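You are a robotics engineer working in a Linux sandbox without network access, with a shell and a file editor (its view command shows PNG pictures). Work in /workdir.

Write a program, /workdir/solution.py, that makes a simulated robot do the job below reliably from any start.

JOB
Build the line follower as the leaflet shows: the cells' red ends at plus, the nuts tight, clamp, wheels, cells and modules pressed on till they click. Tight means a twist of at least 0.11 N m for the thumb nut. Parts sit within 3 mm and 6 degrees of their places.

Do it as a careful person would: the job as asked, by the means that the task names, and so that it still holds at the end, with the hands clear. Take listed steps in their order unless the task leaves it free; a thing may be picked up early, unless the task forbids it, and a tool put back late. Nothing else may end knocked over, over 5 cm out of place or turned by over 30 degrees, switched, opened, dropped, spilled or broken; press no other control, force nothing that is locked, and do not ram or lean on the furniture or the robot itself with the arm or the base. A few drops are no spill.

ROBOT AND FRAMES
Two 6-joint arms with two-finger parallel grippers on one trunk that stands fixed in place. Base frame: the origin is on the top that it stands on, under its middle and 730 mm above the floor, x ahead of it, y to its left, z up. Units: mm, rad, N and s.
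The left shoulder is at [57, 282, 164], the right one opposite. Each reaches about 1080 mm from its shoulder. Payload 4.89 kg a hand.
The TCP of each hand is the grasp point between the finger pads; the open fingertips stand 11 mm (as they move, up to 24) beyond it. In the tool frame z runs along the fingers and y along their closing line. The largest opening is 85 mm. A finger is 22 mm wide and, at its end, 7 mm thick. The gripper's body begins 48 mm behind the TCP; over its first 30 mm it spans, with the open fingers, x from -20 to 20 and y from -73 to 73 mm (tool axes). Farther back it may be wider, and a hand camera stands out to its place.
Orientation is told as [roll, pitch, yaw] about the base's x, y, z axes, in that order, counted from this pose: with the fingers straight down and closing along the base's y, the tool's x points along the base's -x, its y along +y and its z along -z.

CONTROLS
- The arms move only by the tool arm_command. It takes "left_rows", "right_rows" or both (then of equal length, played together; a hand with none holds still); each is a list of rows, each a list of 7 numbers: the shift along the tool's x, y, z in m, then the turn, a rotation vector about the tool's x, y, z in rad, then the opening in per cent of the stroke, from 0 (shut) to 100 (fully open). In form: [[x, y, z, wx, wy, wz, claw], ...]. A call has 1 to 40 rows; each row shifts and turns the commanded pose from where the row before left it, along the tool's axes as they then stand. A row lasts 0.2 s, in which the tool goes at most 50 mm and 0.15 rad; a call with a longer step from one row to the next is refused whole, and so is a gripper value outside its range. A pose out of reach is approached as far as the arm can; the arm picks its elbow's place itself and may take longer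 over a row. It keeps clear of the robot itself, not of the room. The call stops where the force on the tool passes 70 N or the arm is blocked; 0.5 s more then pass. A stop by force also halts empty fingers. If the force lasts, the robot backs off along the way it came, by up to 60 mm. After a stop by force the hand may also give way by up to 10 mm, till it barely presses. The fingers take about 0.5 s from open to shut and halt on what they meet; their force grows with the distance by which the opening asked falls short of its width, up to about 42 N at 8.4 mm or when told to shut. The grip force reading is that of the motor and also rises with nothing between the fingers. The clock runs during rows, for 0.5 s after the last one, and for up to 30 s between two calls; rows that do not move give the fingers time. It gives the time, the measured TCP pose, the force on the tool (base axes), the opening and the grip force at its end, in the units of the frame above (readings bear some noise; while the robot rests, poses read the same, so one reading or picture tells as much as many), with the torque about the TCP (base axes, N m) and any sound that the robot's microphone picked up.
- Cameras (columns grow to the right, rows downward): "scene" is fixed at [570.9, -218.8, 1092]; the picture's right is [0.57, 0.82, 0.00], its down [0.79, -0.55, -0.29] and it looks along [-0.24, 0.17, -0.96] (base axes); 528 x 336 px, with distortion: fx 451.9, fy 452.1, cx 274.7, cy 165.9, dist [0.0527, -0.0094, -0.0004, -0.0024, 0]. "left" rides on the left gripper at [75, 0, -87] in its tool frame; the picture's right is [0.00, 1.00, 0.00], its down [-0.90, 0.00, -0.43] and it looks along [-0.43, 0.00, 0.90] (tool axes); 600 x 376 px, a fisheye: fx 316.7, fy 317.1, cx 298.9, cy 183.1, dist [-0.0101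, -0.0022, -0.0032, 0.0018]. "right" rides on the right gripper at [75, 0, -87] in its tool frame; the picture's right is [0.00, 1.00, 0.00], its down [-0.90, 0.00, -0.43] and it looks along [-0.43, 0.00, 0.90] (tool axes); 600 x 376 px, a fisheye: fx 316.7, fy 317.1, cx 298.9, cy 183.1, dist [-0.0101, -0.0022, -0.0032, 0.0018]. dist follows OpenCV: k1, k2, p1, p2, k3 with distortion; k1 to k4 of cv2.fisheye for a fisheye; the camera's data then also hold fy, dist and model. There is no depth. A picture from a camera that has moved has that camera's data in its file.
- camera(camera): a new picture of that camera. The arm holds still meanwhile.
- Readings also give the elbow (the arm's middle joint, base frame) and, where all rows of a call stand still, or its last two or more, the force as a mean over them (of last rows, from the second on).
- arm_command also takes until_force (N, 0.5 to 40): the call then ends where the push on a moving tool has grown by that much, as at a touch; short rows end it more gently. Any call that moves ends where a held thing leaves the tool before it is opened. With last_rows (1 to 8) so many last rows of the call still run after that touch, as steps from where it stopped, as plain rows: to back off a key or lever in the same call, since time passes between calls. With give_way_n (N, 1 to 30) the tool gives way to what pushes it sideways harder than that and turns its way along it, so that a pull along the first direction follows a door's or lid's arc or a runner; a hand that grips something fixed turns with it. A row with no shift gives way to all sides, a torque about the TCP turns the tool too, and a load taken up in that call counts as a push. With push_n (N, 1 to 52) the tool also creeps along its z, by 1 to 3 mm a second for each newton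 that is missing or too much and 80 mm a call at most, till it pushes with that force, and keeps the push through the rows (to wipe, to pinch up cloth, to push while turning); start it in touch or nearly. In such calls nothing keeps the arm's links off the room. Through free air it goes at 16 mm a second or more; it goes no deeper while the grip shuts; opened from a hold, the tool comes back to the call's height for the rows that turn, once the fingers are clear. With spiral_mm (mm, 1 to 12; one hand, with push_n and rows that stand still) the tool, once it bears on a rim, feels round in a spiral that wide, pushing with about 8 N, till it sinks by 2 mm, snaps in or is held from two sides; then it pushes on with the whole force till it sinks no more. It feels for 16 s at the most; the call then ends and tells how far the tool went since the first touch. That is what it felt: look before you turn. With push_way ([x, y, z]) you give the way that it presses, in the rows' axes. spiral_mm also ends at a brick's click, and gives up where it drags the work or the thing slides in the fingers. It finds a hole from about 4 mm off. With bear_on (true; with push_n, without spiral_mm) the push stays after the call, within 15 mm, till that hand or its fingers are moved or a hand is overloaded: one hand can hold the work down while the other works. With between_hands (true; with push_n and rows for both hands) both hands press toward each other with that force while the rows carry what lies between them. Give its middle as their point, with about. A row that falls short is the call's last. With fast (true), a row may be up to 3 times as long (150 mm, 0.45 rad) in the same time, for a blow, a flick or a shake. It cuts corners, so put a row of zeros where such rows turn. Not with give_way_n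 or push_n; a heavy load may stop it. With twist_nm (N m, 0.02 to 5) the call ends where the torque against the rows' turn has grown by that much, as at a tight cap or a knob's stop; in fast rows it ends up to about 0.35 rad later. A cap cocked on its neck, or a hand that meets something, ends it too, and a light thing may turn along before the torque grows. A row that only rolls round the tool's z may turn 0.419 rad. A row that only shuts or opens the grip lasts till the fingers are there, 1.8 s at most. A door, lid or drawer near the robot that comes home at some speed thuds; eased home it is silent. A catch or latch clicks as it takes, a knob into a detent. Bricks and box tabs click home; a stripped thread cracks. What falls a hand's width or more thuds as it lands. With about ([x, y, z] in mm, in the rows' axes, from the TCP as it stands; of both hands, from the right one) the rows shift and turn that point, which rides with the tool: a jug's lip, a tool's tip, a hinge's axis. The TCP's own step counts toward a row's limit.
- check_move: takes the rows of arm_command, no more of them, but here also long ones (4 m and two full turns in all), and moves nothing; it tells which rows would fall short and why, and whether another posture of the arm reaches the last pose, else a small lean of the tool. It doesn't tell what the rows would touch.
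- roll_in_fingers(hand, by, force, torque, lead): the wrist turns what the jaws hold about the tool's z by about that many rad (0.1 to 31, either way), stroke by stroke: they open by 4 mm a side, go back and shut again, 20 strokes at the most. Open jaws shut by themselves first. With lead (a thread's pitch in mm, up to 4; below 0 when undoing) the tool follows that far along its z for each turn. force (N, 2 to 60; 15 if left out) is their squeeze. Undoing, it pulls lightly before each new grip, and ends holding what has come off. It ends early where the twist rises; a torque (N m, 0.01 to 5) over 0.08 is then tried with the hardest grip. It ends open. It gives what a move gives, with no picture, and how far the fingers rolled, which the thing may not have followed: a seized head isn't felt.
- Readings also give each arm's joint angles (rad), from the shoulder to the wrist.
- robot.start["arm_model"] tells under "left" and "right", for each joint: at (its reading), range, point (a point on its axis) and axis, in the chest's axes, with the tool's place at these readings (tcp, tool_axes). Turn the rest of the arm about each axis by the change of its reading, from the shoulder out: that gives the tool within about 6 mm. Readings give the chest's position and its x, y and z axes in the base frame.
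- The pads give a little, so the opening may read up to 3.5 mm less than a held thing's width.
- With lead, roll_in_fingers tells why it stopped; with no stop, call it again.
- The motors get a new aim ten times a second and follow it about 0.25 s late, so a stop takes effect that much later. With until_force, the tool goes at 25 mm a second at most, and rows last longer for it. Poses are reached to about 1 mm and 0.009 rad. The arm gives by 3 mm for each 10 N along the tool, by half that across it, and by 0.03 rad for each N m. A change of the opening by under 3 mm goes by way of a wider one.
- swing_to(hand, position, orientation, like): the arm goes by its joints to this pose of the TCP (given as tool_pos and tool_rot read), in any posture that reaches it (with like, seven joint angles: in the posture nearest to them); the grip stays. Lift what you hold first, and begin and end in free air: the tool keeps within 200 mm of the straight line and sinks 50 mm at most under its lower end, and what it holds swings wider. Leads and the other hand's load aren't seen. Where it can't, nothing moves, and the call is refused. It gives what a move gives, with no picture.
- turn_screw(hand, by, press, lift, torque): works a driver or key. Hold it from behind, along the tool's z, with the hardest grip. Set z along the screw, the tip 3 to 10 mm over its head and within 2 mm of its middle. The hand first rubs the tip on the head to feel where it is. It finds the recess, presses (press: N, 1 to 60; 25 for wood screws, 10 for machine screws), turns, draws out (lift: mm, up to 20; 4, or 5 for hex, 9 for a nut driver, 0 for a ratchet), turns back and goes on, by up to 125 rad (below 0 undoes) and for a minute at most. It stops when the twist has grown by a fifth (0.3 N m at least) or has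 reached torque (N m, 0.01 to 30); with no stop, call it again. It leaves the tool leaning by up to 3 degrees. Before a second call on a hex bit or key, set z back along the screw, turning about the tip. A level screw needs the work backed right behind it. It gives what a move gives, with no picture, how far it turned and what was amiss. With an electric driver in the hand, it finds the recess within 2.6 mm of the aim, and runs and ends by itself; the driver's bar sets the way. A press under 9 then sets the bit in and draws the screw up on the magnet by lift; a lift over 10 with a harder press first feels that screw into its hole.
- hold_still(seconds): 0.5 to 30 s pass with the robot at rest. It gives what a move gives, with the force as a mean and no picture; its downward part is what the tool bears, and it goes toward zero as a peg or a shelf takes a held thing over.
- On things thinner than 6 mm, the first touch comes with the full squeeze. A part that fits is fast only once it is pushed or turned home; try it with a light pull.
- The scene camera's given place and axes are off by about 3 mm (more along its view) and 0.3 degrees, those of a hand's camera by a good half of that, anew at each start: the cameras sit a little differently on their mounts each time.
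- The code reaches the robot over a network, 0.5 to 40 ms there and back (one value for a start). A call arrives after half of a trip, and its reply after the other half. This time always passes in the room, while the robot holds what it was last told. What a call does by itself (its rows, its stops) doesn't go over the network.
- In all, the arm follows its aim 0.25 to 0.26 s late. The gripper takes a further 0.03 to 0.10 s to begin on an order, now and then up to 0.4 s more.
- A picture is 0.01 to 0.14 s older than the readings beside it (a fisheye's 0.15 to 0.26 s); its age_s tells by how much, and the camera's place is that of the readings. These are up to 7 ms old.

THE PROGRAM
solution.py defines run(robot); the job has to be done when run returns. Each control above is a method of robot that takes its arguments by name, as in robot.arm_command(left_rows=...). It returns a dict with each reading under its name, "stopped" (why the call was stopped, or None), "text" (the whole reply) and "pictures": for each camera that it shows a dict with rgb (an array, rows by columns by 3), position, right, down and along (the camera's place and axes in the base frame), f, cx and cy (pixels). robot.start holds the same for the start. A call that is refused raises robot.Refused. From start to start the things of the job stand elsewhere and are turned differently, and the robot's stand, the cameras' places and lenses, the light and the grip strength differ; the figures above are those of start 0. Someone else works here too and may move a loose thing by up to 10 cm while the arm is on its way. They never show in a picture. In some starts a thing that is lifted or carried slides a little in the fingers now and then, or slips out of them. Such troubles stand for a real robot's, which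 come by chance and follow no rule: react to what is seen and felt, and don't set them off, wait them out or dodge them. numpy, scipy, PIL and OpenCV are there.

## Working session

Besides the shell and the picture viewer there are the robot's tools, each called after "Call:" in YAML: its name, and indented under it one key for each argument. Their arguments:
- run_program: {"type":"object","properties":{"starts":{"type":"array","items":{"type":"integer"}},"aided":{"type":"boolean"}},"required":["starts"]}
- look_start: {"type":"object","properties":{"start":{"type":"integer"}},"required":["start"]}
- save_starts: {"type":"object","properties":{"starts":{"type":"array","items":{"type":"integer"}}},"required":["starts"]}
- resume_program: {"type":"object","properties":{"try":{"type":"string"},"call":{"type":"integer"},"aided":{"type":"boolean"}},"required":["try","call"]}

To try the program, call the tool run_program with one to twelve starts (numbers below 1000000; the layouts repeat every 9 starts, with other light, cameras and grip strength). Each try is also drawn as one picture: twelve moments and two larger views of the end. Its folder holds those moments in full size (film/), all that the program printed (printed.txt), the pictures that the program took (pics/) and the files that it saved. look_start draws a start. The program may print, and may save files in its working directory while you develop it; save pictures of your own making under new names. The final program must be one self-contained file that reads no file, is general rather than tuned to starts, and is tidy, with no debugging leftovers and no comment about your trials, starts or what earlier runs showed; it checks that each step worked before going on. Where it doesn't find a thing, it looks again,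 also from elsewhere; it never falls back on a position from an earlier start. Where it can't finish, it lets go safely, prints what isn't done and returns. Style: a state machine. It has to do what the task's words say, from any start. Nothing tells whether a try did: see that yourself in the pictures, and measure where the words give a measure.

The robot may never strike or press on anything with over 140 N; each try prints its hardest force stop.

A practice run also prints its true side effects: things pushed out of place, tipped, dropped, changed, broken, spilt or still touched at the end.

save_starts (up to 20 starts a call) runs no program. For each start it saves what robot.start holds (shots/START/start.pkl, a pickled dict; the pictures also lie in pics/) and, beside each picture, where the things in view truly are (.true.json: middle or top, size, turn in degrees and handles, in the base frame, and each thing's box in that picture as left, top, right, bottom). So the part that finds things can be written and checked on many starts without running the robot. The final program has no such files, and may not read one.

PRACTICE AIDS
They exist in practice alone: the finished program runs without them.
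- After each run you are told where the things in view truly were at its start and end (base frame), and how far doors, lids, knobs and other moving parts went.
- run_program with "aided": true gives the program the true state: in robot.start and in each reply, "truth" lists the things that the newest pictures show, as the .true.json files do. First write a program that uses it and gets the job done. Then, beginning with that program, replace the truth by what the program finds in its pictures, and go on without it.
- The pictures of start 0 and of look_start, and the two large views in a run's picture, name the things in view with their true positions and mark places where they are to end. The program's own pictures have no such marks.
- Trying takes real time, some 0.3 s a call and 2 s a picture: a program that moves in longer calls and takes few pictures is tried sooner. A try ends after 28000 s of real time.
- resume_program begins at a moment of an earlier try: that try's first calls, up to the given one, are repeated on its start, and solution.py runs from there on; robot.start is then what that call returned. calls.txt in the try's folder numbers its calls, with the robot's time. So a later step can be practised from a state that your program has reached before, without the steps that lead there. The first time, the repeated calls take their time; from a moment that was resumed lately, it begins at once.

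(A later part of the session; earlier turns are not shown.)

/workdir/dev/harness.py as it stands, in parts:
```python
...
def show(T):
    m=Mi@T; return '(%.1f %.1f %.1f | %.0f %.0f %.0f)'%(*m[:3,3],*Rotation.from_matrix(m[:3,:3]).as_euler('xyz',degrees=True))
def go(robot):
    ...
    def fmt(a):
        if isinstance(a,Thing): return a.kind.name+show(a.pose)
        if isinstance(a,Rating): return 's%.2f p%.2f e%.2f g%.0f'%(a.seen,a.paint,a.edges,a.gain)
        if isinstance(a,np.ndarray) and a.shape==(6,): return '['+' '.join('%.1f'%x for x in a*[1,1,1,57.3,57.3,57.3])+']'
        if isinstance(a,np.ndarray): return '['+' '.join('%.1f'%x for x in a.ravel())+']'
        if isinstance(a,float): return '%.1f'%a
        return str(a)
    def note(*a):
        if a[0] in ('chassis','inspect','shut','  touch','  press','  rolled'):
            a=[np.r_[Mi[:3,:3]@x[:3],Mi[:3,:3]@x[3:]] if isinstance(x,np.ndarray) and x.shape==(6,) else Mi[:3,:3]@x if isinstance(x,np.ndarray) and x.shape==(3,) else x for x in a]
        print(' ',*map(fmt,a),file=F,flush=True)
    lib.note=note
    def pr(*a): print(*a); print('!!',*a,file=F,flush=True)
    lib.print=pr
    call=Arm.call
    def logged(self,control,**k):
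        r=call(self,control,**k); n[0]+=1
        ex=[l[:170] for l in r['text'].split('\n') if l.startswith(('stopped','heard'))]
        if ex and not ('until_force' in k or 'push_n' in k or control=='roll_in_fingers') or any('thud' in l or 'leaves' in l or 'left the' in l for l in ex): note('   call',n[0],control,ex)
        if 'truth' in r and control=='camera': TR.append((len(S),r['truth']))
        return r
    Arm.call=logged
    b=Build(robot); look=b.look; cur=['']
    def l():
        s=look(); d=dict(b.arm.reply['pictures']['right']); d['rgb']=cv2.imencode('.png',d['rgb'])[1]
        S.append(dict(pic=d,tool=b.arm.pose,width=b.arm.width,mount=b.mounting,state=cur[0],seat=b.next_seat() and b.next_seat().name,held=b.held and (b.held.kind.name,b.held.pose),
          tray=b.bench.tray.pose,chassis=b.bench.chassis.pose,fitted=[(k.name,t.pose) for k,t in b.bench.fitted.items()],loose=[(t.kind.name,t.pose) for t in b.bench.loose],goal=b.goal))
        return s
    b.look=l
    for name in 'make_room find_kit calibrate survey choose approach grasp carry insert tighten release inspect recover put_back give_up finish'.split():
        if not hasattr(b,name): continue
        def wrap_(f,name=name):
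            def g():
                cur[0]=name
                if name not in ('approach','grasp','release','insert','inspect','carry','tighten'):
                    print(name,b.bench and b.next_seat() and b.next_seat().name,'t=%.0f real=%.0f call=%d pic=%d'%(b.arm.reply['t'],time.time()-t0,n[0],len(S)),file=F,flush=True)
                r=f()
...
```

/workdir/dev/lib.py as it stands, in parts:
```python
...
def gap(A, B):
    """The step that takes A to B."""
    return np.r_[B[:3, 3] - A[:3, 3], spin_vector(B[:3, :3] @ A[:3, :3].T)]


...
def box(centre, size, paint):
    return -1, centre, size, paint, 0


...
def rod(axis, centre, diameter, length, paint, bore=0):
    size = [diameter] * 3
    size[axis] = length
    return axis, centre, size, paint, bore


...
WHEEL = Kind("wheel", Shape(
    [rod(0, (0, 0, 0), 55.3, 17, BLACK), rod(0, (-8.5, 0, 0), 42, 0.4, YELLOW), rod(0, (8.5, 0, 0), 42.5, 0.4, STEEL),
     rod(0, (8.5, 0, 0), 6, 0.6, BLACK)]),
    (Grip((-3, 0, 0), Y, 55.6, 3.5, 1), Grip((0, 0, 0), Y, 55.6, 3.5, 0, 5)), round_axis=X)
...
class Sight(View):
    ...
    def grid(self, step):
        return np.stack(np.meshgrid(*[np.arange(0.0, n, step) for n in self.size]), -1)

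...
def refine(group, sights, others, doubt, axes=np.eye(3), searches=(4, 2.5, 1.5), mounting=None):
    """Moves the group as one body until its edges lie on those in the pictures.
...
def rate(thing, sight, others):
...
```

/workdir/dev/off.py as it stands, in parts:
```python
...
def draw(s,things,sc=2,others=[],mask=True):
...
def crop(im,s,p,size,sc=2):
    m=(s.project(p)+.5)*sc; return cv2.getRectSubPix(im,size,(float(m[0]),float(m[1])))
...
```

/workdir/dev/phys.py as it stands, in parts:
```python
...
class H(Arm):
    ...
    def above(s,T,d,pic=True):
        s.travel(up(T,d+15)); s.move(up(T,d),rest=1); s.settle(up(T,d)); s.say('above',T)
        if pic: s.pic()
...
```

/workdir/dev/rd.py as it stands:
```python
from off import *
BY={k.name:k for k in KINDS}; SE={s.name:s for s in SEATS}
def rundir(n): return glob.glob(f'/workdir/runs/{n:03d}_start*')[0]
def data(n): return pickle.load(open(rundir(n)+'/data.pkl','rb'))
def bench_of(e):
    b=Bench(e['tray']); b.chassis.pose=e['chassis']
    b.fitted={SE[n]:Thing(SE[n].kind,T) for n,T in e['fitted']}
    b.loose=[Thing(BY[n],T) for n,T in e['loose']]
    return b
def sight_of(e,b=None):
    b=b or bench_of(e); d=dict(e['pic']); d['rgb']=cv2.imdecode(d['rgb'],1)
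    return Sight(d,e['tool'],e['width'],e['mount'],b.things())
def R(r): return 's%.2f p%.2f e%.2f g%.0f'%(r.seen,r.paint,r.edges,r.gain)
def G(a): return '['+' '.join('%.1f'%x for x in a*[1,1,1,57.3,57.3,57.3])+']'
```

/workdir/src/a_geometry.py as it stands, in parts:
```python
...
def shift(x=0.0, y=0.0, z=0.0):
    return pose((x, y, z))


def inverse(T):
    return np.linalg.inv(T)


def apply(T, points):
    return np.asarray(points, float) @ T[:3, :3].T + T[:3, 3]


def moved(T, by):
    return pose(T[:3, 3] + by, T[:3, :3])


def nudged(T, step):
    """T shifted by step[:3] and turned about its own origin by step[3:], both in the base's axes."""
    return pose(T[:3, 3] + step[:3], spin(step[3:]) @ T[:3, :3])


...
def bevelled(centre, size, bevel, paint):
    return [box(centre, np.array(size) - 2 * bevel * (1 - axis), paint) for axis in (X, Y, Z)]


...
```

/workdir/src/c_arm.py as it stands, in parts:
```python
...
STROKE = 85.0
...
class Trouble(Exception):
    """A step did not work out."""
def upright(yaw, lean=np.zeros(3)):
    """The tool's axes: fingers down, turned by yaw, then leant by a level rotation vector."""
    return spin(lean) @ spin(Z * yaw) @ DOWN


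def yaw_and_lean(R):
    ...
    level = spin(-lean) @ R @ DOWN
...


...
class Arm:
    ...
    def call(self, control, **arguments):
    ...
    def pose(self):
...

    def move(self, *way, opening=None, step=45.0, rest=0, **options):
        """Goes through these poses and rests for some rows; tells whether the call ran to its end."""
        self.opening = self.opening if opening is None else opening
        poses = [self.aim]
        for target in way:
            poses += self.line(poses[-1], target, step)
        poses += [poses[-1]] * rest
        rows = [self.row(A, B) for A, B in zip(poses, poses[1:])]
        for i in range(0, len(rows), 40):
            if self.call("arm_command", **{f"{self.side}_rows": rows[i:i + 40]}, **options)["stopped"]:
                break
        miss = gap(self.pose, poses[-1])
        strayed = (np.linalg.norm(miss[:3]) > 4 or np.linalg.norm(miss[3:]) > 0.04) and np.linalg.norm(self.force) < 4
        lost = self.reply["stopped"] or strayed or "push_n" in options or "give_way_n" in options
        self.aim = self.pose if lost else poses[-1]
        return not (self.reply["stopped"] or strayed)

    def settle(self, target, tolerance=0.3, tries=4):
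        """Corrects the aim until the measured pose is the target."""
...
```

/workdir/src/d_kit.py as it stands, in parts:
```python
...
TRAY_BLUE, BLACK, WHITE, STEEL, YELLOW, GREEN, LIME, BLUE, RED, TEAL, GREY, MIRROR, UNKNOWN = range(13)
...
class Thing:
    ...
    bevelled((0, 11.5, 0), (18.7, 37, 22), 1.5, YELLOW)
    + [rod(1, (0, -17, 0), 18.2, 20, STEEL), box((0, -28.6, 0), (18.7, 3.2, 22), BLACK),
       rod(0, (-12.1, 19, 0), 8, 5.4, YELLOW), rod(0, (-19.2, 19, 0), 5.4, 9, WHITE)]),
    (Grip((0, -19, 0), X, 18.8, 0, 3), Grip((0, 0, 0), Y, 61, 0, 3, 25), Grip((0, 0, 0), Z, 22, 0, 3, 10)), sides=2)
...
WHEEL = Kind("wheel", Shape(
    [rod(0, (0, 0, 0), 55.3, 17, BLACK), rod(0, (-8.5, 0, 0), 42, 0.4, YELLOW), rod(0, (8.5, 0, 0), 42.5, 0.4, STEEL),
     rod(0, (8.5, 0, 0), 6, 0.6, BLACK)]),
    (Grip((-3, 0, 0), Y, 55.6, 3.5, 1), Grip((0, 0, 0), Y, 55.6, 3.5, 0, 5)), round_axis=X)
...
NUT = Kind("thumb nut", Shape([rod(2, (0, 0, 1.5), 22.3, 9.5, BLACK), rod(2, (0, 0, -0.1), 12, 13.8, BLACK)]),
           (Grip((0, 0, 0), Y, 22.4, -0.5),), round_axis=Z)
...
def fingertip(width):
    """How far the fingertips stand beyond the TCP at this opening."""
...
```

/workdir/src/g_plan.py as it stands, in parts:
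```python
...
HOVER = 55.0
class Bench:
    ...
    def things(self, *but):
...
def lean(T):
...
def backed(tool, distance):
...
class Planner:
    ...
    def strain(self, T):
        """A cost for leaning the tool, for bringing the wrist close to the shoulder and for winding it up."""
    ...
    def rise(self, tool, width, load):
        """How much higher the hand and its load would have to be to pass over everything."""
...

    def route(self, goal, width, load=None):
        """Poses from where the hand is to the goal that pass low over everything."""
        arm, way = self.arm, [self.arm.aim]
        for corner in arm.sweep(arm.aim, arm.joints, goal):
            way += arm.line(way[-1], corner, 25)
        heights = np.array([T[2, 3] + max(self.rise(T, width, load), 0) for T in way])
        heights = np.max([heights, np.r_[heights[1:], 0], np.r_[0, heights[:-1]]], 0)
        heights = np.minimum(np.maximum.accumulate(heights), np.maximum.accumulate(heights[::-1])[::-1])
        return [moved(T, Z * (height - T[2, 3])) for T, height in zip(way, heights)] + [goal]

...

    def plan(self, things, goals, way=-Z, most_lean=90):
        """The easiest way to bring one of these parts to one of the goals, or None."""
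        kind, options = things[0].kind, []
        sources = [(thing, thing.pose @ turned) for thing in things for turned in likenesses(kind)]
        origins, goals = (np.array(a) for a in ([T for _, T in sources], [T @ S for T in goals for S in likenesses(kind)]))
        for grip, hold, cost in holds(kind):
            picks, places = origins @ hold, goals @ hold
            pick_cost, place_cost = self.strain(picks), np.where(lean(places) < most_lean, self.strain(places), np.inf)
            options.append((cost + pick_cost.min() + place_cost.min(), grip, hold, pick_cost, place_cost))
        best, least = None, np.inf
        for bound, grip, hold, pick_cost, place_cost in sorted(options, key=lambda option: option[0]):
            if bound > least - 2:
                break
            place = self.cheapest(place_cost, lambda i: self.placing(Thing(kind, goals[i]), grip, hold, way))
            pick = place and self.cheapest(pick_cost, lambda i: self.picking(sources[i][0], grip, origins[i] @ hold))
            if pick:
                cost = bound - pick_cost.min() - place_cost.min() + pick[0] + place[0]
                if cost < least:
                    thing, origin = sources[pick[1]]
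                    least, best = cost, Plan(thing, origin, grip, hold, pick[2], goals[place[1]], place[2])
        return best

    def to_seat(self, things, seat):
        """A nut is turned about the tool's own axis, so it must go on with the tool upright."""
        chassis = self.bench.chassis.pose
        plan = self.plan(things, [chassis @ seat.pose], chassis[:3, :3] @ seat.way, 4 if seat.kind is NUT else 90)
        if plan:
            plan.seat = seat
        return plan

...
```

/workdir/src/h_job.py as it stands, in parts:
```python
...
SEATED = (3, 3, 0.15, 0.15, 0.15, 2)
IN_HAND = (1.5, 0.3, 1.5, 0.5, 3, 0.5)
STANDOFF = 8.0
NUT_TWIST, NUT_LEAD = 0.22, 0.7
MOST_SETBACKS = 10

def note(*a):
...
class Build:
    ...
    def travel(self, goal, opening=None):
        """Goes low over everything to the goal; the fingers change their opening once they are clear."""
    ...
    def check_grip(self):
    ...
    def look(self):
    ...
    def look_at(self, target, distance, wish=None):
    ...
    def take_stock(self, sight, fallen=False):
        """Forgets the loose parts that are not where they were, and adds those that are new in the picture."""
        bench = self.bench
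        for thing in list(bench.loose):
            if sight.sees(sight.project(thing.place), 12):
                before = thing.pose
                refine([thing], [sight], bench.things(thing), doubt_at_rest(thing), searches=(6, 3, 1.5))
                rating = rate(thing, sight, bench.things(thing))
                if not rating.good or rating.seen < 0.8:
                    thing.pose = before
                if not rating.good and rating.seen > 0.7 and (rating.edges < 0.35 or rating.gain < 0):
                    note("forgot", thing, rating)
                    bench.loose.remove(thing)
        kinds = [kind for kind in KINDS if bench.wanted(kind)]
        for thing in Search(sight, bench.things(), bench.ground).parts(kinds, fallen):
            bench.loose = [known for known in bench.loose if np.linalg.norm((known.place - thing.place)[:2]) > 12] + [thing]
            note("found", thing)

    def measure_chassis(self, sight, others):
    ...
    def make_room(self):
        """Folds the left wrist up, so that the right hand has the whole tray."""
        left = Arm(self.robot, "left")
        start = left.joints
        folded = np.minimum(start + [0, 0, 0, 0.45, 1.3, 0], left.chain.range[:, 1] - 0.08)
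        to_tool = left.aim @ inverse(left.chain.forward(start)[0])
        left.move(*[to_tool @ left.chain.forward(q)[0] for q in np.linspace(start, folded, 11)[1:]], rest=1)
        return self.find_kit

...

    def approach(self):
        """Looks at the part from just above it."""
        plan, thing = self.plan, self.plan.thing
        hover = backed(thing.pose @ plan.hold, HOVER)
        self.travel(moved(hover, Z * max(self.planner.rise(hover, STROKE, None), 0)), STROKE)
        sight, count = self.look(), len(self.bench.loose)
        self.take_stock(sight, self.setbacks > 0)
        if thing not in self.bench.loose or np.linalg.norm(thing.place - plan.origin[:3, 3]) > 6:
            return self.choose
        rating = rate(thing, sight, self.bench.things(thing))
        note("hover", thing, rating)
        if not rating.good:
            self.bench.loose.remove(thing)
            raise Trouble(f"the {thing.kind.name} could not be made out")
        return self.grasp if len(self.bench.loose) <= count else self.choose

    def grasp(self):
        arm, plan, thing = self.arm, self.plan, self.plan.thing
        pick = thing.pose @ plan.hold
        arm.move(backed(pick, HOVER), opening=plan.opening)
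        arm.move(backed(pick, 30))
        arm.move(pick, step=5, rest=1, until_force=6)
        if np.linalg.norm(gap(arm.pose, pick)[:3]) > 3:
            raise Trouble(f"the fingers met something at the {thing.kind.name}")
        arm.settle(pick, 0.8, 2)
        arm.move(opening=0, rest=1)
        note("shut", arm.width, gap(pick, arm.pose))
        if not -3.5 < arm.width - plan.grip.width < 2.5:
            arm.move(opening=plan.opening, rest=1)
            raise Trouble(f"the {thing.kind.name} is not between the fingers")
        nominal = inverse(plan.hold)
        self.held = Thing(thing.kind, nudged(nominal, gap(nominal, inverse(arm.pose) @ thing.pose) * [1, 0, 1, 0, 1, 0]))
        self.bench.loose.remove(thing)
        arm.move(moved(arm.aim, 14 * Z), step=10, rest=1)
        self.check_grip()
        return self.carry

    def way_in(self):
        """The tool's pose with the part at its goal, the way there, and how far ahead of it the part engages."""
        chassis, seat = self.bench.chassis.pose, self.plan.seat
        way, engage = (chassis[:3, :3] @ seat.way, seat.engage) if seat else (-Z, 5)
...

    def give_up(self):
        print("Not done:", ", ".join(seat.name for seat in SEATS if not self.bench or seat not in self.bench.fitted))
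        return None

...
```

View /workdir/v/a.png

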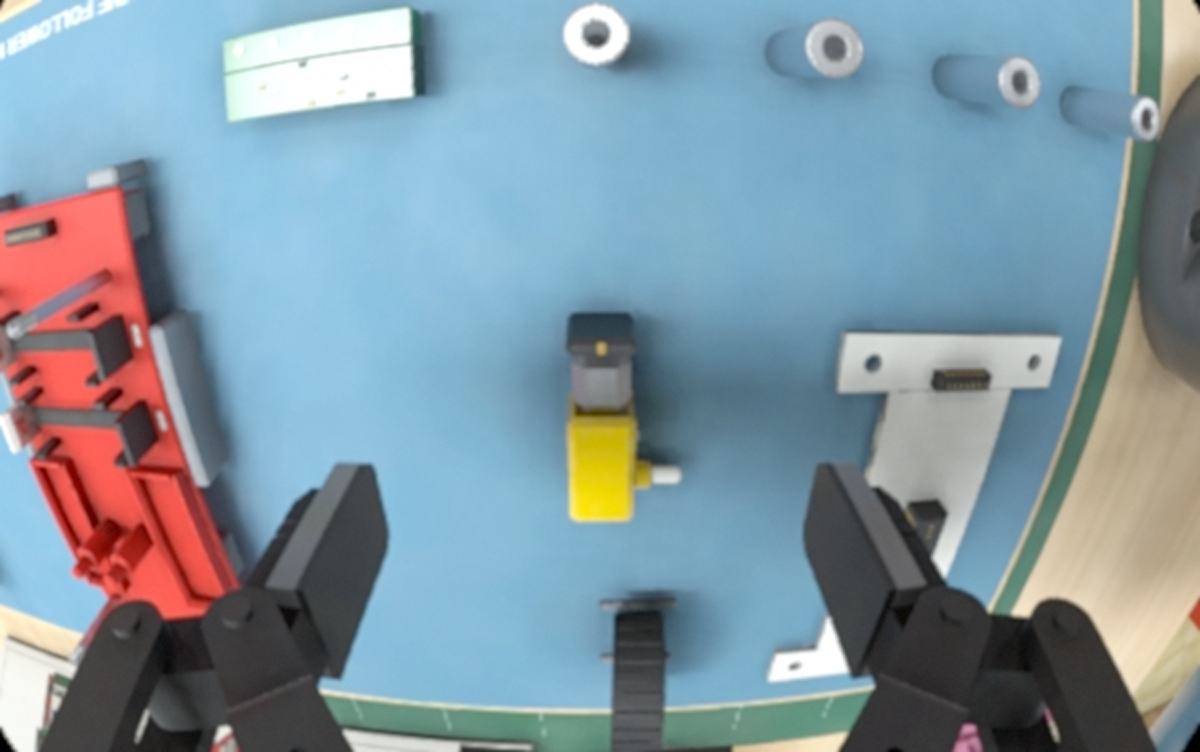

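```bash
cd /workdir; python - <<'EOF'
def sub(p,a,b):
    s=open(p).read(); assert s.count(a)==1,(p,a,s.count(a)); open(p,'w').write(s.replace(a,b))
sub('src/d_kit.py','''    [rod(0, (0, 0, 0), 55.3, 17, BLACK), rod(0, (-8.5, 0, 0), 42, 0.4, YELLOW), rod(0, (8.5, 0, 0), 42.5, 0.4, STEEL),
     rod(0, (8.5, 0, 0), 6, 0.6, BLACK)]),''','''    [rod(0, (0, 0, 0), 54.4, 17.5, BLACK, 43), rod(0, (0, 0, 0), 55.6, 12, BLACK, 44), rod(0, (2, 0, 0), 45, 13, YELLOW),
     rod(0, (8.75, 0, 0), 43.1, 0.4, STEEL), rod(0, (8.75, 0, 0), 6, 0.6, BLACK)]),''')
sub('src/d_kit.py','''    + [rod(1, (0, -17, 0), 18.2, 20, STEEL), box((0, -28.6, 0), (18.7, 3.2, 22), BLACK),
       rod(0, (-12.1''','''    + bevelled((0, -28.6, 0), (18.7, 3.2, 22), 1.2, BLACK)
    + [rod(1, (0, -17, 0), 18.2, 20, STEEL), rod(0, (-12.1''')
sub('src/c_arm.py','''    def move(self, *way, opening=None, step=45.0, rest=0, **options):''','''    def move(self, *way, opening=None, step=45.0, rest=1, **options):''')
sub('src/c_arm.py','''        miss = gap(self.pose, poses[-1])
        strayed = (np.linalg.norm(miss[:3]) > 4 or np.linalg.norm(miss[3:]) > 0.04) and np.linalg.norm(self.force) < 4
        lost = self.reply["stopped"] or strayed or "push_n" in options or "give_way_n" in options
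        self.aim = self.pose if lost else poses[-1]
        return not (self.reply["stopped"] or strayed)
''','''        miss = gap(self.pose, poses[-1])
        arrived = not self.reply["stopped"] and np.linalg.norm(miss[:3]) < 7 and np.linalg.norm(miss[3:]) < 0.06
        at_ease = rest > 1 and np.linalg.norm(self.force) < 3
        self.aim = self.pose if at_ease or not arrived or "push_n" in options else poses[-1]
        return arrived
''')
sub('src/g_plan.py','''    def plan(self, things, goals, way=-Z, most_lean=90):''','''    def plan(self, things, goals, way=-Z):''')
sub('src/g_plan.py','''            picks, places = origins @ hold, goals @ hold
            pick_cost, place_cost = self.strain(picks), np.where(lean(places) < most_lean, self.strain(places), np.inf)
''','''            pick_cost, place_cost = self.strain(origins @ hold), self.strain(goals @ hold)
''')
sub('src/g_plan.py','''        """A nut is turned about the tool's own axis, so it must go on with the tool upright."""
        chassis = self.bench.chassis.pose
        plan = self.plan(things, [chassis @ seat.pose], chassis[:3, :3] @ seat.way, 4 if seat.kind is NUT else 90)
''','''        chassis = self.bench.chassis.pose
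        plan = self.plan(things, [chassis @ seat.pose], chassis[:3, :3] @ seat.way)
''')
s=open('src/h_job.py').read()
i=s.index('    def approach(self):')
s=s[:i]+'''    def approach(self):
        """Looks at the part from just above it, and from the side if glare hides it."""
        bench, plan, thing = self.bench, self.plan, self.plan.thing
        hover, count = backed(thing.pose @ plan.hold, HOVER), len(bench.loose)
        for aside in (0, 45, -45):
            self.travel(self.planner.above(hover @ shift(y=aside)), STROKE)
            sight = self.look()
            self.take_stock(sight, self.setbacks > 0)
            if thing not in bench.loose or np.linalg.norm(thing.place - plan.origin[:3, 3]) > 6:
                return self.choose
            rating = rate(thing, sight, bench.things(thing))
            note("hover", thing, rating)
            if rating.good:
                return self.grasp if len(bench.loose) <= count else self.choose
        bench.loose.remove(thing)
        raise Trouble(f"the {thing.kind.name} could not be made out")

    def grasp(self):
        arm, plan, thing = self.arm, self.plan, self.plan.thing
        pick = thing.pose @ plan.hold
        arm.move(backed(pick, HOVER), backed(pick, 30), opening=plan.opening, rest=2)
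        for _ in range(2):
            if arm.move(pick, step=5, until_force=6) or np.linalg.norm(arm.force) > 3:
                break
        if np.linalg.norm(gap(arm.pose, pick)[:3]) > 3:
            raise Trouble(f"the fingers met something at the {thing.kind.name}")
        arm.settle(pick, 0.8, 2)
        arm.move(opening=0)
        note("shut", arm.width, gap(pick, arm.pose))
        if not -3.5 < arm.width - plan.grip.width < 2.5:
            arm.move(opening=plan.opening)
            raise Trouble(f"the {thing.kind.name} is not between the fingers")
        nominal = inverse(plan.hold)
        self.held = Thing(thing.kind, nudged(nominal, gap(nominal, inverse(arm.pose) @ thing.pose) * [1, 0, 1, 0, 1, 0]))
        self.bench.loose.remove(thing)
        arm.move(moved(arm.aim, 14 * Z), step=10)
        self.check_grip()
        return self.carry

    def way_in(self):
        """The tool's pose with the part at its goal, the way there, and how far ahead of it the part engages."""
        chassis, seat = self.bench.chassis.pose, self.plan.seat
        way, engage = (chassis[:3, :3] @ seat.way, seat.engage) if seat else (-Z, 5)
        return chassis @ self.goal @ inverse(self.held.pose), way, engage

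    def measure_held(self, sight):
        """Finds out whether the part has slid in the fingers."""
        tool, others = self.arm.pose, self.bench.things()
        part = Thing(self.held.kind, tool @ self.held.pose)
        before = rate(part, sight, others)
        refine([part], [sight], others, IN_HAND, tool[:3, :3], (12, 8, 5, 2.5, 1.5))
        after = rate(part, sight, others)
        slid = after.edges > before.edges + 0.15 and after.gain > 0.97 * before.gain
        note("in hand", gap(self.held.pose, inverse(tool) @ part.pose), before, after, "SLID" * int(slid))
        if slid:
            self.held.pose = inverse(tool) @ part.pose

    def carry(self):
        """Brings the part just short of its place, and measures it and the chassis in one picture."""
        arm, held, plan = self.arm, self.held, self.plan
        home, way, engage = self.way_in()
        short = moved(home, -way * (engage + STANDOFF))
        if np.linalg.norm(gap(arm.aim, short)[:3]) > engage + 2 * STANDOFF:
            self.travel(short)
        else:
            arm.move(short, step=10, rest=3)
        sight = self.look()
        self.check_grip()
        self.measure_held(sight)
        self.measure_chassis(sight, [Thing(held.kind, arm.pose @ held.pose)])
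        return self.insert

    def insert(self):
        """Feels the part into its place and presses it home."""
        arm, seat = self.arm, self.plan.seat
        home, way, engage = self.way_in()
        push, clicks = seat.push if seat else 0, arm.clicks

        def left():
            return gap(arm.pose, home)[:3] @ way

        def is_home():
            return arm.clicks > clicks if push else left() < (5.5 if self.held.kind is NUT else 1.5 if seat else 3)

        def press(force, **options):
            for _ in range(4):
                before = left()
                arm.move(rest=3, push_n=force, push_way=(arm.pose[:3, :3].T @ way).tolist(), **options)
                note("  press", force, *options, left(), gap(home, arm.pose), arm.force, arm.clicks - clicks)
                if is_home() or options or before - left() < 0.6 or left() < -5:
                    break

        ready = moved(home, -way * (engage + 3.5))
        arm.move(ready, rest=2)
        arm.settle(ready)
        arm.move(moved(arm.aim, way * (left() + (0.5 if seat else 3))), step=2, until_force=5)
        note("  touch", left(), gap(home, arm.pose), arm.force, arm.clicks - clicks)
        self.check_grip()
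        if push or not is_home():
            press(10 if push else 6)
        if seat and not is_home() and left() > engage - 2.5 and self.misses:
            press(max(push, 8), spiral_mm=3)
        if push and not is_home() and (left() < engage - 2 or self.misses):
            press(push)
        self.check_grip()
        if is_home():
            return self.tighten if seat and seat.kind is NUT else self.release
        arm.move(moved(arm.aim, -way * (engage + STANDOFF - left())), step=5, rest=3)
        self.misses += 1
        if self.misses > 2:
            raise Trouble(f"the {self.held.kind.name} does not go into its place")
        return self.carry

    def tighten(self):
        """Spins the nut down its stud until it stands the twist, with the tool's axis kept on the stud's."""
        arm, grip, rolled = self.arm, self.plan.grip, 0
        stud = (self.bench.chassis.pose @ self.goal)[:3, 3]
        height = (arm.pose @ self.held.pose)[2, 3] + fingertip(grip.width) - grip.depth
        self.held = None
        while rolled < 65:
            centred = pose(np.r_[stud[:2], height], upright(yaw_and_lean(arm.pose[:3, :3])[0]))
            if np.linalg.norm(gap(arm.pose, centred) * [1, 1, 0.5, 30, 30, 0]) > 1:
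                arm.move(opening=grip.width + 8)
                arm.move(centred, step=5, rest=2)
                arm.settle(centred)
            reply = arm.call("roll_in_fingers", hand="right", by=31, force=15, torque=NUT_TWIST, lead=NUT_LEAD)
            arm.aim, arm.opening, rolled = arm.pose, arm.width, rolled + max(reply["fingers rolled"], 3)
            note("  rolled", rolled, reply["stopped"], gap(centred, arm.pose))
            height = arm.pose[2, 3]
            if reply["stopped"]:
                break
        if "torque asked for" not in (reply["stopped"] or ""):
            raise Trouble("the nut did not come tight")
        return self.release

    def release(self):
        arm, self.held = self.arm, None
        arm.move(opening=max(self.plan.release, arm.opening))
        arm.move(backed(arm.aim, 30), step=15, rest=2)
        return self.inspect

    def inspect(self):
        """Looks whether the part stays where it was put."""
        bench, thing, seat = self.bench, self.plan.thing, self.plan.seat
        thing.pose = bench.chassis.pose @ self.goal
        bench.loose.append(thing)
        self.travel(self.planner.above(backed(self.arm.aim, 30)), STROKE)
        sight = self.look()
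        if not seat:
            self.take_stock(sight, True)
            return self.choose
        self.measure_chassis(sight, [])
        thing.pose = goal = bench.chassis.pose @ self.goal
        before = rate(thing, sight, bench.things(thing))
        refine([thing], [sight], bench.things(thing), (3, 3, 0.3, 1, 1, 5))
        rating, off = rate(thing, sight, bench.things(thing)), gap(goal, thing.pose)
        note("inspect", off, before, rating)
        bench.loose.remove(thing)
        bench.fitted[seat], self.setbacks = Thing(seat.kind, goal), 0
        return self.choose

    def put_back(self):
        """Sets the part down where it came from."""
        plan = self.plan
        plan.seat, plan.release, self.misses = None, plan.opening, 0
        self.goal = inverse(self.bench.chassis.pose) @ plan.origin
        return self.carry

    def recover(self):
        """Gets the hand free and clear, so that the step can be planned anew."""
        arm = self.arm
        if self.held:
            return self.put_back
        arm.move(opening=max(arm.width, 10) + 4)
        arm.move(backed(arm.aim, 30), step=15, rest=2)
        self.take_stock(self.look_at(arm.pose[:3, 3] * [1, 1, 0] + Z * self.bench.ground, 220), True)
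        return self.choose

'''+s[s.index('    def give_up(self):'):]
s=s.replace("if not rating.good and rating.seen > 0.7 and (rating.edges < 0.35 or rating.gain < 0):","if rating.seen > 0.7 and rating.gain < 0:")
s=s.replace("IN_HAND = (1.5, 0.3, 1.5, 0.5, 3, 0.5)","IN_HAND = (3, 0.3, 3, 0.5, 6, 0.5)").replace("MOST_SETBACKS = 10","MOST_SETBACKS = 4")
s=s.replace("np.linspace(start, folded, 11)[1:]], rest=1)","np.linspace(start, folded, 11)[1:]])")
open('src/h_job.py','w').write(s)
sub('src/g_plan.py','''    def route(self''','''    def above(self, tool):
        """The pose, raised as far as the open hand needs to keep clear."""
        return moved(tool, Z * max(self.rise(tool, STROKE, None), 0))

    def route(self''')
# harness: picture right after shutting, truth of the held part
sub('dev/harness.py','''        print(' ',*map(fmt,a),file=F,flush=True)
''','''        print(' ',*map(fmt,a),file=F,flush=True)
        if a[0]=='shut' and 'truth' in robot.start:
            cur[0]='shut'; b.look(); cur[0]='grasp'; ref[0]=truth_in_tool(b.plan.thing.place)
        if a[0]=='in hand' and 'truth' in robot.start:
            now=truth_in_tool((b.arm.pose@b.held.pose)[:3,3])
            print('   true slide',fmt(now[0]-ref[0][0]),'tilt',ref[0][1],now[1],file=F,flush=True)
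    ref=[None]
    def truth_in_tool(p):
        t=min(TR[-1][1],key=lambda t:np.linalg.norm(t['centre']-p))
        return apply(inverse(b.arm.pose),t['centre']),t.get('tilt')
''')
sub('dev/harness.py','''    Arm.call=logged
''','''    Arm.call=logged
    move=Arm.move
    def mv(self,*way,**k):
        ok=move(self,*way,**k)
        if not ok and way and not ('until_force' in k or 'push_n' in k): note('   move failed',n[0],gap(self.pose,way[-1]),self.reply['stopped'],self.force,self.joints)
        return ok
    Arm.move=mv
''')
EOF
python dev/build.py; cd dev; OMP_NUM_THREADS=1 python -c "
from rd import *
d=data(18)
for e in d['S']:
    if e['held']:
        b=bench_of(e); s=sight_of(e,b); t=Thing(BY[e['held'][0]],e['tool']@e['held'][1]); T=t.pose; r0=rate(t,s,b.things())
        refine([t],[s],b.things(t),IN_HAND,e['tool'][:3,:3],(12,8,5,2.5,1.5)); print(t.kind.name,G(gap(inverse(e['tool'])@T,inverse(e['tool'])@t.pose)),R(r0),R(rate(t,s,b.things(t))))
"
```

```text
motor [-0.1 -0.2 1.0 -0.1 -4.7 0.2] s0.89 p0.62 e0.39 g8699 s0.90 p0.57 e0.64 g7779
motor [0.8 -0.3 0.9 -0.1 -4.2 0.2] s0.87 p0.66 e0.49 g9096 s0.86 p0.61 e0.52 g8426
clamp [-0.4 -0.3 -0.5 -0.1 -0.6 -0.0] s0.95 p0.95 e0.68 g21040 s0.93 p0.97 e0.94 g21165
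wheel [0.7 -0.2 -0.5 -0.0 -0.5 0.0] s0.96 p0.95 e0.62 g36077 s0.95 p0.95 e0.62 g36266
```

Call:
run_program:
  starts: [3,2]
  aided: true

```text
start 3: the program ran to its end; ended at 536 s after 401 calls; force stops 0; side effects: lf wheel1 is still touched; picture: runs/019_start3/film.png
truly, at the start (base frame, mm): drive motor middle [203.0, -171.0, 20.0], turned 135.0 degrees; drive motor middle [482.0, 108.0, 20.0], turned 135.0 degrees; top deck middle [81.0, -209.0, 17.0], turned 45.0 degrees; deck pillar middle [173.0, -350.0, 27.0], turned 45.0 degrees; deck pillar middle [210.0, -313.0, 27.0], turned 45.0 degrees; deck pillar middle [247.0, -276.0, 27.0], turned 45.0 degrees; deck pillar middle [284.0, -240.0, 27.0], turned 45.0 degrees; motor clamp middle [468.0, 281.0, 14.0], turned 45.0 degrees; drive wheel middle [125.0, -100.0, 37.0], turned 135.0 degrees; drive wheel middle [411.0, 186.0, 37.0], turned 135.0 degrees; robot cell middle [508.0, 242.0, 18.0], turned 45.0 degrees; robot cell middle [547.0, 203.0, 18.0], turned -135.0 degrees; line sensor middle [336.0, -187.0, 15.0], turned 45.0 degrees; thumb nut middle [562.0, 18.0, 16.0], turned 45.0 degrees; thumb nut middle [599.0, 54.0, 16.0], turned 45.0 degrees; thumb nut middle [636.0, 91.0, 16.0], turned 45.0 degrees
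truly, at the end (base frame, mm): drive motor middle [278.0, -26.0, 39.0], turned 136.0 degrees; drive motor middle [325.0, 31.0, 43.0], turned 150.0 degrees; top deck middle [81.0, -209.0, 17.0], turned 45.0 degrees; deck pillar middle [173.0, -351.0, 27.0], turned 45.0 degrees; deck pillar middle [209.0, -314.0, 27.0], turned 45.0 degrees; deck pillar middle [246.0, -277.0, 27.0], turned 45.0 degrees; deck pillar middle [283.0, -241.0, 27.0], turned 45.0 degrees; motor clamp middle [306.0, 1.0, 61.0], turned 45.0 degrees; drive wheel middle [252.0, -24.0, 38.0], turned 136.0 degrees; drive wheel middle [340.0, 66.0, 39.0], turned 135.0 degrees; robot cell middle [507.0, 241.0, 18.0], turned 45.0 degrees; robot cell middle [546.0, 202.0, 18.0], turned -135.0 degrees; line sensor middle [335.0, -188.0, 15.0], turned 45.0 degrees; thumb nut middle [561.0, 17.0, 16.0], turned 45.0 degrees; thumb nut middle [598.0, 54.0, 16.0], turned 45.0 degrees; thumb nut middle [635.0, 91.0, 16.0], turned 45.0 degrees
insert: the wheel does not go into its place
insert: the wheel does not go into its place
insert: the wheel does not go into its place
insert: the wheel does not go into its place
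insert: the wheel does not go into its place
Not done: second wheel, line sensor, cell 1, cell 2, pillar 1, pillar 2, pillar 3, pillar 4, top deck, thumb nut 1, thumb nut 2, thumb nut 3, thumb nut 4, sonar, motor driver, controller

start 2: the program ran to its end; ended at 528 s after 386 calls; force stops 0; side effects: lf wheel1 is still touched; picture: runs/019_start2/film.png
truly, at the start (base frame, mm): drive motor middle [274.0, -100.0, 20.0], turned 135.0 degrees; drive motor middle [553.0, 179.0, 20.0], turned 135.0 degrees; top deck middle [152.0, -138.0, 17.0], turned 45.0 degrees; deck pillar middle [244.0, -279.0, 27.0], turned 45.0 degrees; deck pillar middle [281.0, -243.0, 27.0], turned 45.0 degrees; deck pillar middle [317.0, -206.0, 27.0], turned 45.0 degrees; deck pillar middle [354.0, -169.0, 27.0], turned 45.0 degrees; motor clamp middle [539.0, 352.0, 14.0], turned 45.0 degrees; drive wheel middle [196.0, -30.0, 37.0], turned 135.0 degrees; drive wheel middle [482.0, 257.0, 37.0], turned 135.0 degrees; robot cell middle [578.0, 313.0, 18.0], turned 45.0 degrees; robot cell middle [617.0, 274.0, 18.0], turned -135.0 degrees; line sensor middle [407.0, -117.0, 15.0], turned 45.0 degrees; thumb nut middle [633.0, 88.0, 16.0], turned 45.0 degrees; thumb nut middle [670.0, 125.0, 16.0], turned 45.0 degrees; thumb nut middle [706.0, 162.0, 16.0], turned 45.0 degrees
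truly, at the end (base frame, mm): drive motor middle [349.0, 45.0, 39.0], turned 136.0 degrees; drive motor middle [400.0, 97.0, 48.0], turned 136.0 degrees; top deck middle [151.0, -139.0, 17.0], turned 45.0 degrees; deck pillar middle [243.0, -280.0, 27.0], turned 45.0 degrees; deck pillar middle [280.0, -243.0, 27.0], turned 45.0 degrees; deck pillar middle [317.0, -207.0, 27.0], turned 45.0 degrees; deck pillar middle [354.0, -170.0, 27.0], turned 45.0 degrees; motor clamp middle [377.0, 73.0, 58.0], turned 45.0 degrees; drive wheel middle [323.0, 46.0, 38.0], turned 135.0 degrees; drive wheel middle [412.0, 136.0, 41.0], turned 136.0 degrees; robot cell middle [578.0, 312.0, 18.0], turned 45.0 degrees; robot cell middle [617.0, 273.0, 18.0], turned -135.0 degrees; line sensor middle [406.0, -117.0, 15.0], turned 45.0 degrees; thumb nut middle [632.0, 88.0, 16.0], turned 45.0 degrees; thumb nut middle [669.0, 124.0, 16.0], turned 45.0 degrees; thumb nut middle [706.0, 161.0, 16.0], turned 45.0 degrees
insert: the wheel does not go into its place
insert: the wheel does not go into its place
insert: the wheel does not go into its place
insert: the wheel does not go into its place
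insert: the wheel does not go into its place
Not done: second wheel, line sensor, cell 1, cell 2, pillar 1, pillar 2, pillar 3, pillar 4, top deck, thumb nut 1, thumb nut 2, thumb nut 3, thumb nut 4, sonar, motor driver, controller
```

```bash
cd /workdir; sed -n '/^choose first motor/,$p' runs/019_start3/log.txt | head -75 | cut -c1-170; echo ======; sed -n '/^choose second wheel/,$p' runs/019_start2/log.txt | head -24 | cut -c1-170
```

```text
choose first motor t=63 real=90 call=30 pic=14
  plan seat motor(29.4 -264.8 20.1 | -0 -0 -1) w 18.8 lean 0 0
  hover motor(29.1 -263.6 20.1 | -0 0 -0) s1.00 p0.92 e0.64 g8774
  shut 18.9 [0.3 -0.0 -0.2 0.3 -0.2 0.2]
  in hand [-0.2 0.0 1.5 0.0 -4.5 0.0] s0.85 p0.59 e0.41 g8014 s0.86 p0.49 e0.48 g6683 
   true slide [-0.2 0.3 -0.2] tilt 90 89
  chassis [-0.3 -0.1 -0.1 0.0 0.1 -0.0] s0.68 p0.90 e0.86 g119693
    touch -0.3 [0.8 0.0 -0.3 0.2 0.1 0.3] [0.1 -0.4 1.2] 0
  chassis [-0.3 0.0 -0.1 -0.1 0.1 0.0] s0.84 p0.90 e0.89 g90739
  inspect [0.2 -0.4 0.1 1.0 0.2 -0.1] s0.98 p0.76 e0.68 g6771 s0.98 p0.79 e0.64 g7169
choose second motor t=93 real=129 call=51 pic=18
  plan seat motor(410.0 -264.9 20.1 | -180 -0 -179) w 18.8 lean 0 0
  hover motor(408.7 -263.8 20.2 | 180 -0 180) s1.00 p0.93 e0.68 g9166
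  shut 19.3 [-0.7 0.1 0.6 -0.1 -0.2 -0.1]
  in hand [6.5 0.2 -4.4 0.1 -2.7 -0.1] s0.88 p0.65 e0.37 g9027 s0.85 p0.51 e0.43 g7701 
   true slide [-0.1 -0.3 0.1] tilt 90 90
  chassis [0.4 0.4 -0.1 0.0 -0.2 -0.0] s0.68 p0.83 e0.87 g103925
    touch 4.0 [0.4 0.8 4.0 0.0 -0.1 -0.1] [0.5 -0.9 0.3] 0
    press 6 -0.4 [0.7 -0.0 -0.4 0.2 -0.1 -0.1] [0.3 -2.1 1.5] 0
  chassis [-0.2 0.6 -0.1 -0.1 -0.1 0.0] s0.75 p0.89 e0.88 g82121
  inspect [-0.3 0.6 0.0 -0.7 -0.2 -1.6] s0.98 p0.74 e0.61 g6998 s0.98 p0.76 e0.69 g7095
choose clamp t=122 real=172 call=73 pic=22
  plan seat clamp(529.3 -131.8 14.1 | -0 -0 -180) w 18 lean 0 0
  hover clamp(528.7 -131.8 14.1 | -0 -0 180) s1.00 p0.97 e0.96 g11744
  shut 17.9 [0.1 -0.6 -0.0 -0.0 -0.1 -0.1]
  in hand [-0.7 0.3 1.1 0.0 -0.3 0.1] s0.92 p0.95 e0.76 g19208 s0.93 p0.96 e0.93 g19470 SLID
   true slide [-0.1 -0.2 -0.4] tilt 0 0
  chassis [-0.1 -0.3 -0.1 0.3 -0.0 -0.0] s0.69 p0.88 e0.89 g81796
    touch 0.7 [0.2 0.2 0.7 -0.5 0.3 -0.0] [1.1 -0.4 1.2] 0
    press 10 -0.6 [0.5 0.1 -0.6 -0.3 0.0 -0.0] [-2.3 -1.1 8.7] 1
  chassis [-0.1 -0.0 -0.0 0.0 0.1 0.0] s0.75 p0.86 e0.90 g59788
  inspect [0.2 -0.1 0.0 -0.1 0.1 0.2] s1.00 p0.93 e0.95 g11149 s1.00 p0.94 e0.95 g11105
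choose first wheel t=152 real=222 call=94 pic=26
  plan seat wheel(16.4 -159.3 37.4 | -0 3 -0) w 55.6 lean 3 0
  hover wheel(16.0 -159.1 37.7 | -0 2 -0) s1.00 p0.91 e0.81 g15896
  shut 56.0 [-0.5 0.6 0.0 0.0 -0.5 0.1]
  in hand [1.6 0.1 -0.9 -0.0 -1.1 -0.0] s0.96 p0.91 e0.27 g33435 s0.96 p0.94 e0.66 g34962 SLID
   true slide [0.3 0.3 -0.4] tilt 88 89
  chassis [0.0 -0.4 0.0 0.1 -0.0 -0.1] s0.17 p0.92 e0.79 g11206
    touch 8.8 [-8.8 0.6 -0.1 0.0 0.1 0.3] [0.1 -0.2 -0.4] 0
    press 10 4.9 [-4.9 0.5 -0.0 0.0 0.1 0.3] [-1.1 -0.1 0.7] 0
    press 10 -0.2 [0.2 0.5 0.5 -0.1 0.4 0.0] [-8.8 -0.1 2.7] 1
  chassis [1.2 -0.3 0.1 0.0 -0.0 -0.3] s0.53 p0.84 e0.87 g33451
  inspect [-1.2 0.5 -0.0 -0.0 -1.7 0.0] s1.00 p0.84 e0.37 g14232 s1.00 p0.93 e0.78 g15684
choose second wheel t=182 real=271 call=116 pic=30
  plan seat wheel(422.0 -159.0 37.4 | 180 3 180) w 55.6 lean 3 0
  hover wheel(421.5 -159.0 37.6 | 180 3 180) s1.00 p0.98 e0.91 g17814
  shut 55.9 [-0.1 -0.3 0.3 -0.0 -0.2 -0.0]
  in hand [-1.4 -0.1 2.8 0.0 1.3 0.0] s0.94 p0.94 e0.60 g35377 s0.95 p0.97 e0.80 g36035 SLID
   true slide [0.0 -0.2 0.3] tilt 88 91
  chassis [-0.3 0.8 -0.0 0.1 -0.0 -0.0] s0.47 p0.86 e0.82 g106476
    touch 9.0 [9.0 0.1 0.8 0.1 -0.0 0.0] [0.9 1.1 0.2] 0
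    press 10 8.1 [8.1 -0.1 2.0 0.2 -0.6 -0.1] [9.8 1.3 -0.2] 0
    press 10 8.0 [8.0 -0.1 2.0 0.1 -0.6 0.0] [10.1 0.6 0.6] 0
  in hand [-0.1 0.2 -0.1 0.0 0.2 0.1] s0.95 p0.91 e0.83 g29994 s0.95 p0.91 e0.85 g30387 
   true slide [0.0 0.8 -0.1] tilt 88 91
  chassis [-0.9 -0.0 0.1 0.0 -0.0 1.0] s0.50 p0.85 e0.79 g104256
    touch 10.6 [10.6 0.0 0.2 0.2 -0.1 0.0] [1.8 -0.2 0.7] 0
    press 10 10.0 [10.0 0.2 0.9 0.1 -0.6 -0.0] [8.9 0.0 -0.2] 0
    press 10 9.9 [9.9 0.2 0.8 0.1 -0.6 -0.0] [10.0 0.5 0.0] 0
    press 12 spiral_mm 0.9 [0.9 -0.2 8.4 0.3 -0.1 -0.1] [0.8 1.1 -0.3] 0
    press 12 0.1 [0.1 -0.2 9.3 0.4 -0.7 -0.0] [9.0 0.8 1.6] 0
    press 12 -0.6 [-0.6 -0.2 9.8 0.4 -0.7 -0.0] [10.1 0.5 2.0] 0
    press 12 -1.5 [-1.5 0.0 10.6 0.4 -0.8 -0.1] [11.7 1.9 1.5] 0
    press 12 -2.0 [-2.0 -0.2 10.8 0.6 -0.9 -0.1] [12.4 3.2 1.9] 0
  in hand [0.2 0.2 -1.0 0.0 -5.6 0.2] s0.95 p0.88 e0.29 g28785 s0.95 p0.93 e0.78 g29573 SLID
   true slide [-0.5 0.6 0.5] tilt 88 85
  chassis [0.1 -0.1 0.1 0.1 -0.0 0.1] s0.52 p0.81 e0.83 g108315
    touch 9.1 [9.1 0.7 0.9 0.0 -0.1 0.1] [2.6 -0.1 0.7] 0
    press 10 8.3 [8.3 0.9 1.5 0.0 -0.3 0.1] [7.1 -0.1 2.9] 0
    press 10 7.8 [7.8 0.7 1.9 0.0 -0.5 0.1] [8.8 1.2 2.8] 0
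    press 12 spiral_mm -0.7 [-0.7 -0.2 3.4 -0.4 -1.4 -0.1] [1.6 -0.7 0.7] 0
    press 12 -1.6 [-1.6 0.0 4.1 -0.4 -2.1 -0.0] [9.6 1.0 -1.0] 0
    press 12 -2.1 [-2.1 0.0 4.3 -0.4 -2.1 -0.0] [9.3 -0.9 0.3] 0
!! insert: the wheel does not go into its place
======
choose second wheel t=185 real=278 call=118 pic=30
  plan seat wheel(522.1 -159.4 36.8 | 180 3 180) w 55.6 lean 3 0
  hover wheel(522.0 -160.0 36.6 | -180 3 -180) s1.00 p0.99 e0.93 g17127
  shut 55.4 [0.2 -0.6 -0.8 -0.2 -0.0 -0.2]
  in hand [-0.4 -0.4 0.8 0.0 -0.4 0.2] s0.92 p0.79 e0.59 g25252 s0.92 p0.79 e0.85 g25711 SLID
   true slide [0.6 -0.3 0.2] tilt 87 91
  chassis [0.1 0.3 -0.0 0.2 -0.1 0.1] s0.49 p0.85 e0.82 g110070
    touch 8.1 [8.1 0.2 1.1 0.3 -0.1 0.2] [0.4 -1.5 0.7] 0
    press 10 7.7 [7.7 0.5 1.8 0.1 -0.3 0.2] [8.8 0.8 0.9] 0
  in hand [0.2 -0.2 -0.3 0.0 -0.2 0.1] s0.93 p0.62 e0.81 g21337 s0.92 p0.63 e0.84 g21285 
   true slide [0.1 -0.6 0.2] tilt 87 91
  chassis [-0.9 0.2 0.0 0.1 -0.1 1.1] s0.49 p0.84 e0.80 g106561
    touch 10.0 [10.0 -0.4 0.9 0.0 -0.6 0.0] [2.8 0.2 0.6] 0
    press 10 9.5 [9.5 -0.2 1.7 0.3 -0.6 0.0] [9.5 -0.2 1.6] 0
    press 12 spiral_mm 0.0 [0.0 1.2 2.3 0.7 -0.5 0.2] [2.1 -0.4 -0.3] 0
    press 12 -0.9 [-0.9 1.0 3.2 0.7 -1.1 0.2] [11.6 0.7 0.5] 0
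    press 12 -1.0 [-1.0 1.1 3.3 0.7 -1.2 0.3] [10.7 -0.5 -0.5] 0
  in hand [0.5 -0.4 -0.4 0.0 -2.1 -0.0] s0.92 p0.66 e0.43 g20433 s0.92 p0.69 e0.85 g21090 SLID
   true slide [-0.5 -0.1 0.5] tilt 87 89
  chassis [-0.2 -0.2 -0.0 0.2 -0.1 0.0] s0.53 p0.83 e0.80 g111127
    touch 9.4 [9.4 -0.6 0.9 -0.0 -0.3 0.2] [1.4 0.1 0.6] 0
    press 10 8.8 [8.8 -0.5 2.4 0.2 -0.4 0.2] [8.5 0.7 1.9] 0
    press 10 8.6 [8.6 -0.5 2.2 0.1 -0.4 0.1] [9.9 -0.1 1.2] 0
    press 12 spiral_mm -0.6 [-0.6 -4.7 10.4 1.4 -0.7 -0.1] [-0.4 -0.0 0.8] 0
```

```bash
cd /workdir/dev; sed -i 's/^def rundir(n): .*/def rundir(n,s=""): return glob.glob(f"\/workdir\/runs\/{n:03d}_start{s}*")[0]/; s/^def data(n): .*/def data(n,s=""): return pickle.load(open(rundir(n,s)+"\/data.pkl","rb"))/' rd.py; cat > t17.py <<'EOF'
from rd import *
ims=[]
for st in (3,2):
    d=data(19,st); TR=dict(d['TR']); k=0
    for i,e in enumerate(d['S']):
        if e['state']=='carry' and 'wheel' in e['seat']:
            k+=1
            if k>4: break
            t=Thing(WHEEL,e['tool']@e['held'][1])
            tr=min(TR[i],key=lambda x:np.linalg.norm(x['centre']-t.place))
            mo=min([x for x in TR[i] if x['name']=='drive motor'],key=lambda x:np.linalg.norm(x['centre']-t.place))
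            print(st,i,e['seat'],'model',show(t.pose),'true',apply(Mi,tr['centre']),tr['foot_top_z'],'motor',apply(Mi,mo['centre']),mo['foot_top_z'],'chassis',show(e['chassis']))
            if k in (2,3):
                b=bench_of(e); s=sight_of(e,b); ims.append(crop(draw(s,[t]+b.assembly,3),s,t.place,(760,600),3))
grid(ims,2)
EOF
OMP_NUM_THREADS=1 python t17.py; grep -n "wheel" -i phys.py | head -20
```

```text
3 28 first wheel model  145.70 -193.43  40.31 |    0.4   -0.2   -0.0 true [ 146.37 -193.04   40.  ] [12.0, 68.0] motor [ 180.31 -214.25   39.  ] [28.0, 50.0] chassis  218.15 -252.42  28.23 |    0.3    0.1   -0.2
3 32 second wheel model  293.59 -196.55  38.92 |  179.5    0.4  179.4 true [ 294.86 -197.28   38.  ] [10.0, 67.0] motor [ 259.51 -214.25   39.  ] [28.0, 50.0] chassis  219.41 -253.08  28.30 |    0.4    0.0   -0.6
3 33 second wheel model  292.92 -195.53  39.77 |  179.9   -0.4  179.4 true [ 292.74 -195.16   42.  ] [13.0, 71.0] motor [ 258.09 -214.25   39.  ] [28.0, 50.0] chassis  219.09 -252.29  28.28 |    0.5    0.0   -0.6
3 34 second wheel model  290.99 -193.94  40.36 |  179.5    0.0 -179.8 true [ 291.33 -193.75   42.  ] [13.0, 71.0] motor [ 258.09 -212.84   42.  ] [28.0, 57.0] chassis  218.22 -252.32  28.34 |    0.5   -0.0    0.4
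2 28 first wheel model  245.80 -195.94  39.52 |    0.6   -0.3   -0.0 true [ 246.78 -195.87   39.  ] [10.0, 69.0] motor [ 280.01 -214.96   39.  ] [28.0, 50.0] chassis  318.97 -253.61  28.39 |    0.4   -0.0    0.1
2 32 second wheel model  393.22 -197.85  38.88 |  179.8   -0.2  179.5 true [ 393.15 -197.99   39.  ] [9.0, 69.0] motor [ 359.21 -214.96   39.  ] [28.0, 50.0] chassis  319.58 -253.94  28.35 |    0.4   -0.0   -0.5
2 33 second wheel model  393.02 -196.46  40.07 |  179.2   -0.0  179.7 true [ 393.15 -196.58   41.  ] [11.0, 71.0] motor [ 357.8  -214.96   39.  ] [28.0, 50.0] chassis  319.73 -253.68  28.33 |    0.6   -0.1   -0.4
2 34 second wheel model  390.37 -194.90  40.35 |  179.2    0.4 -179.1 true [ 391.03 -194.45   41.  ] [11.0, 71.0] motor [ 357.8  -213.55   39.  ] [28.0, 50.0] chassis  318.86 -253.52  28.37 |    0.7   -0.2    0.7
```

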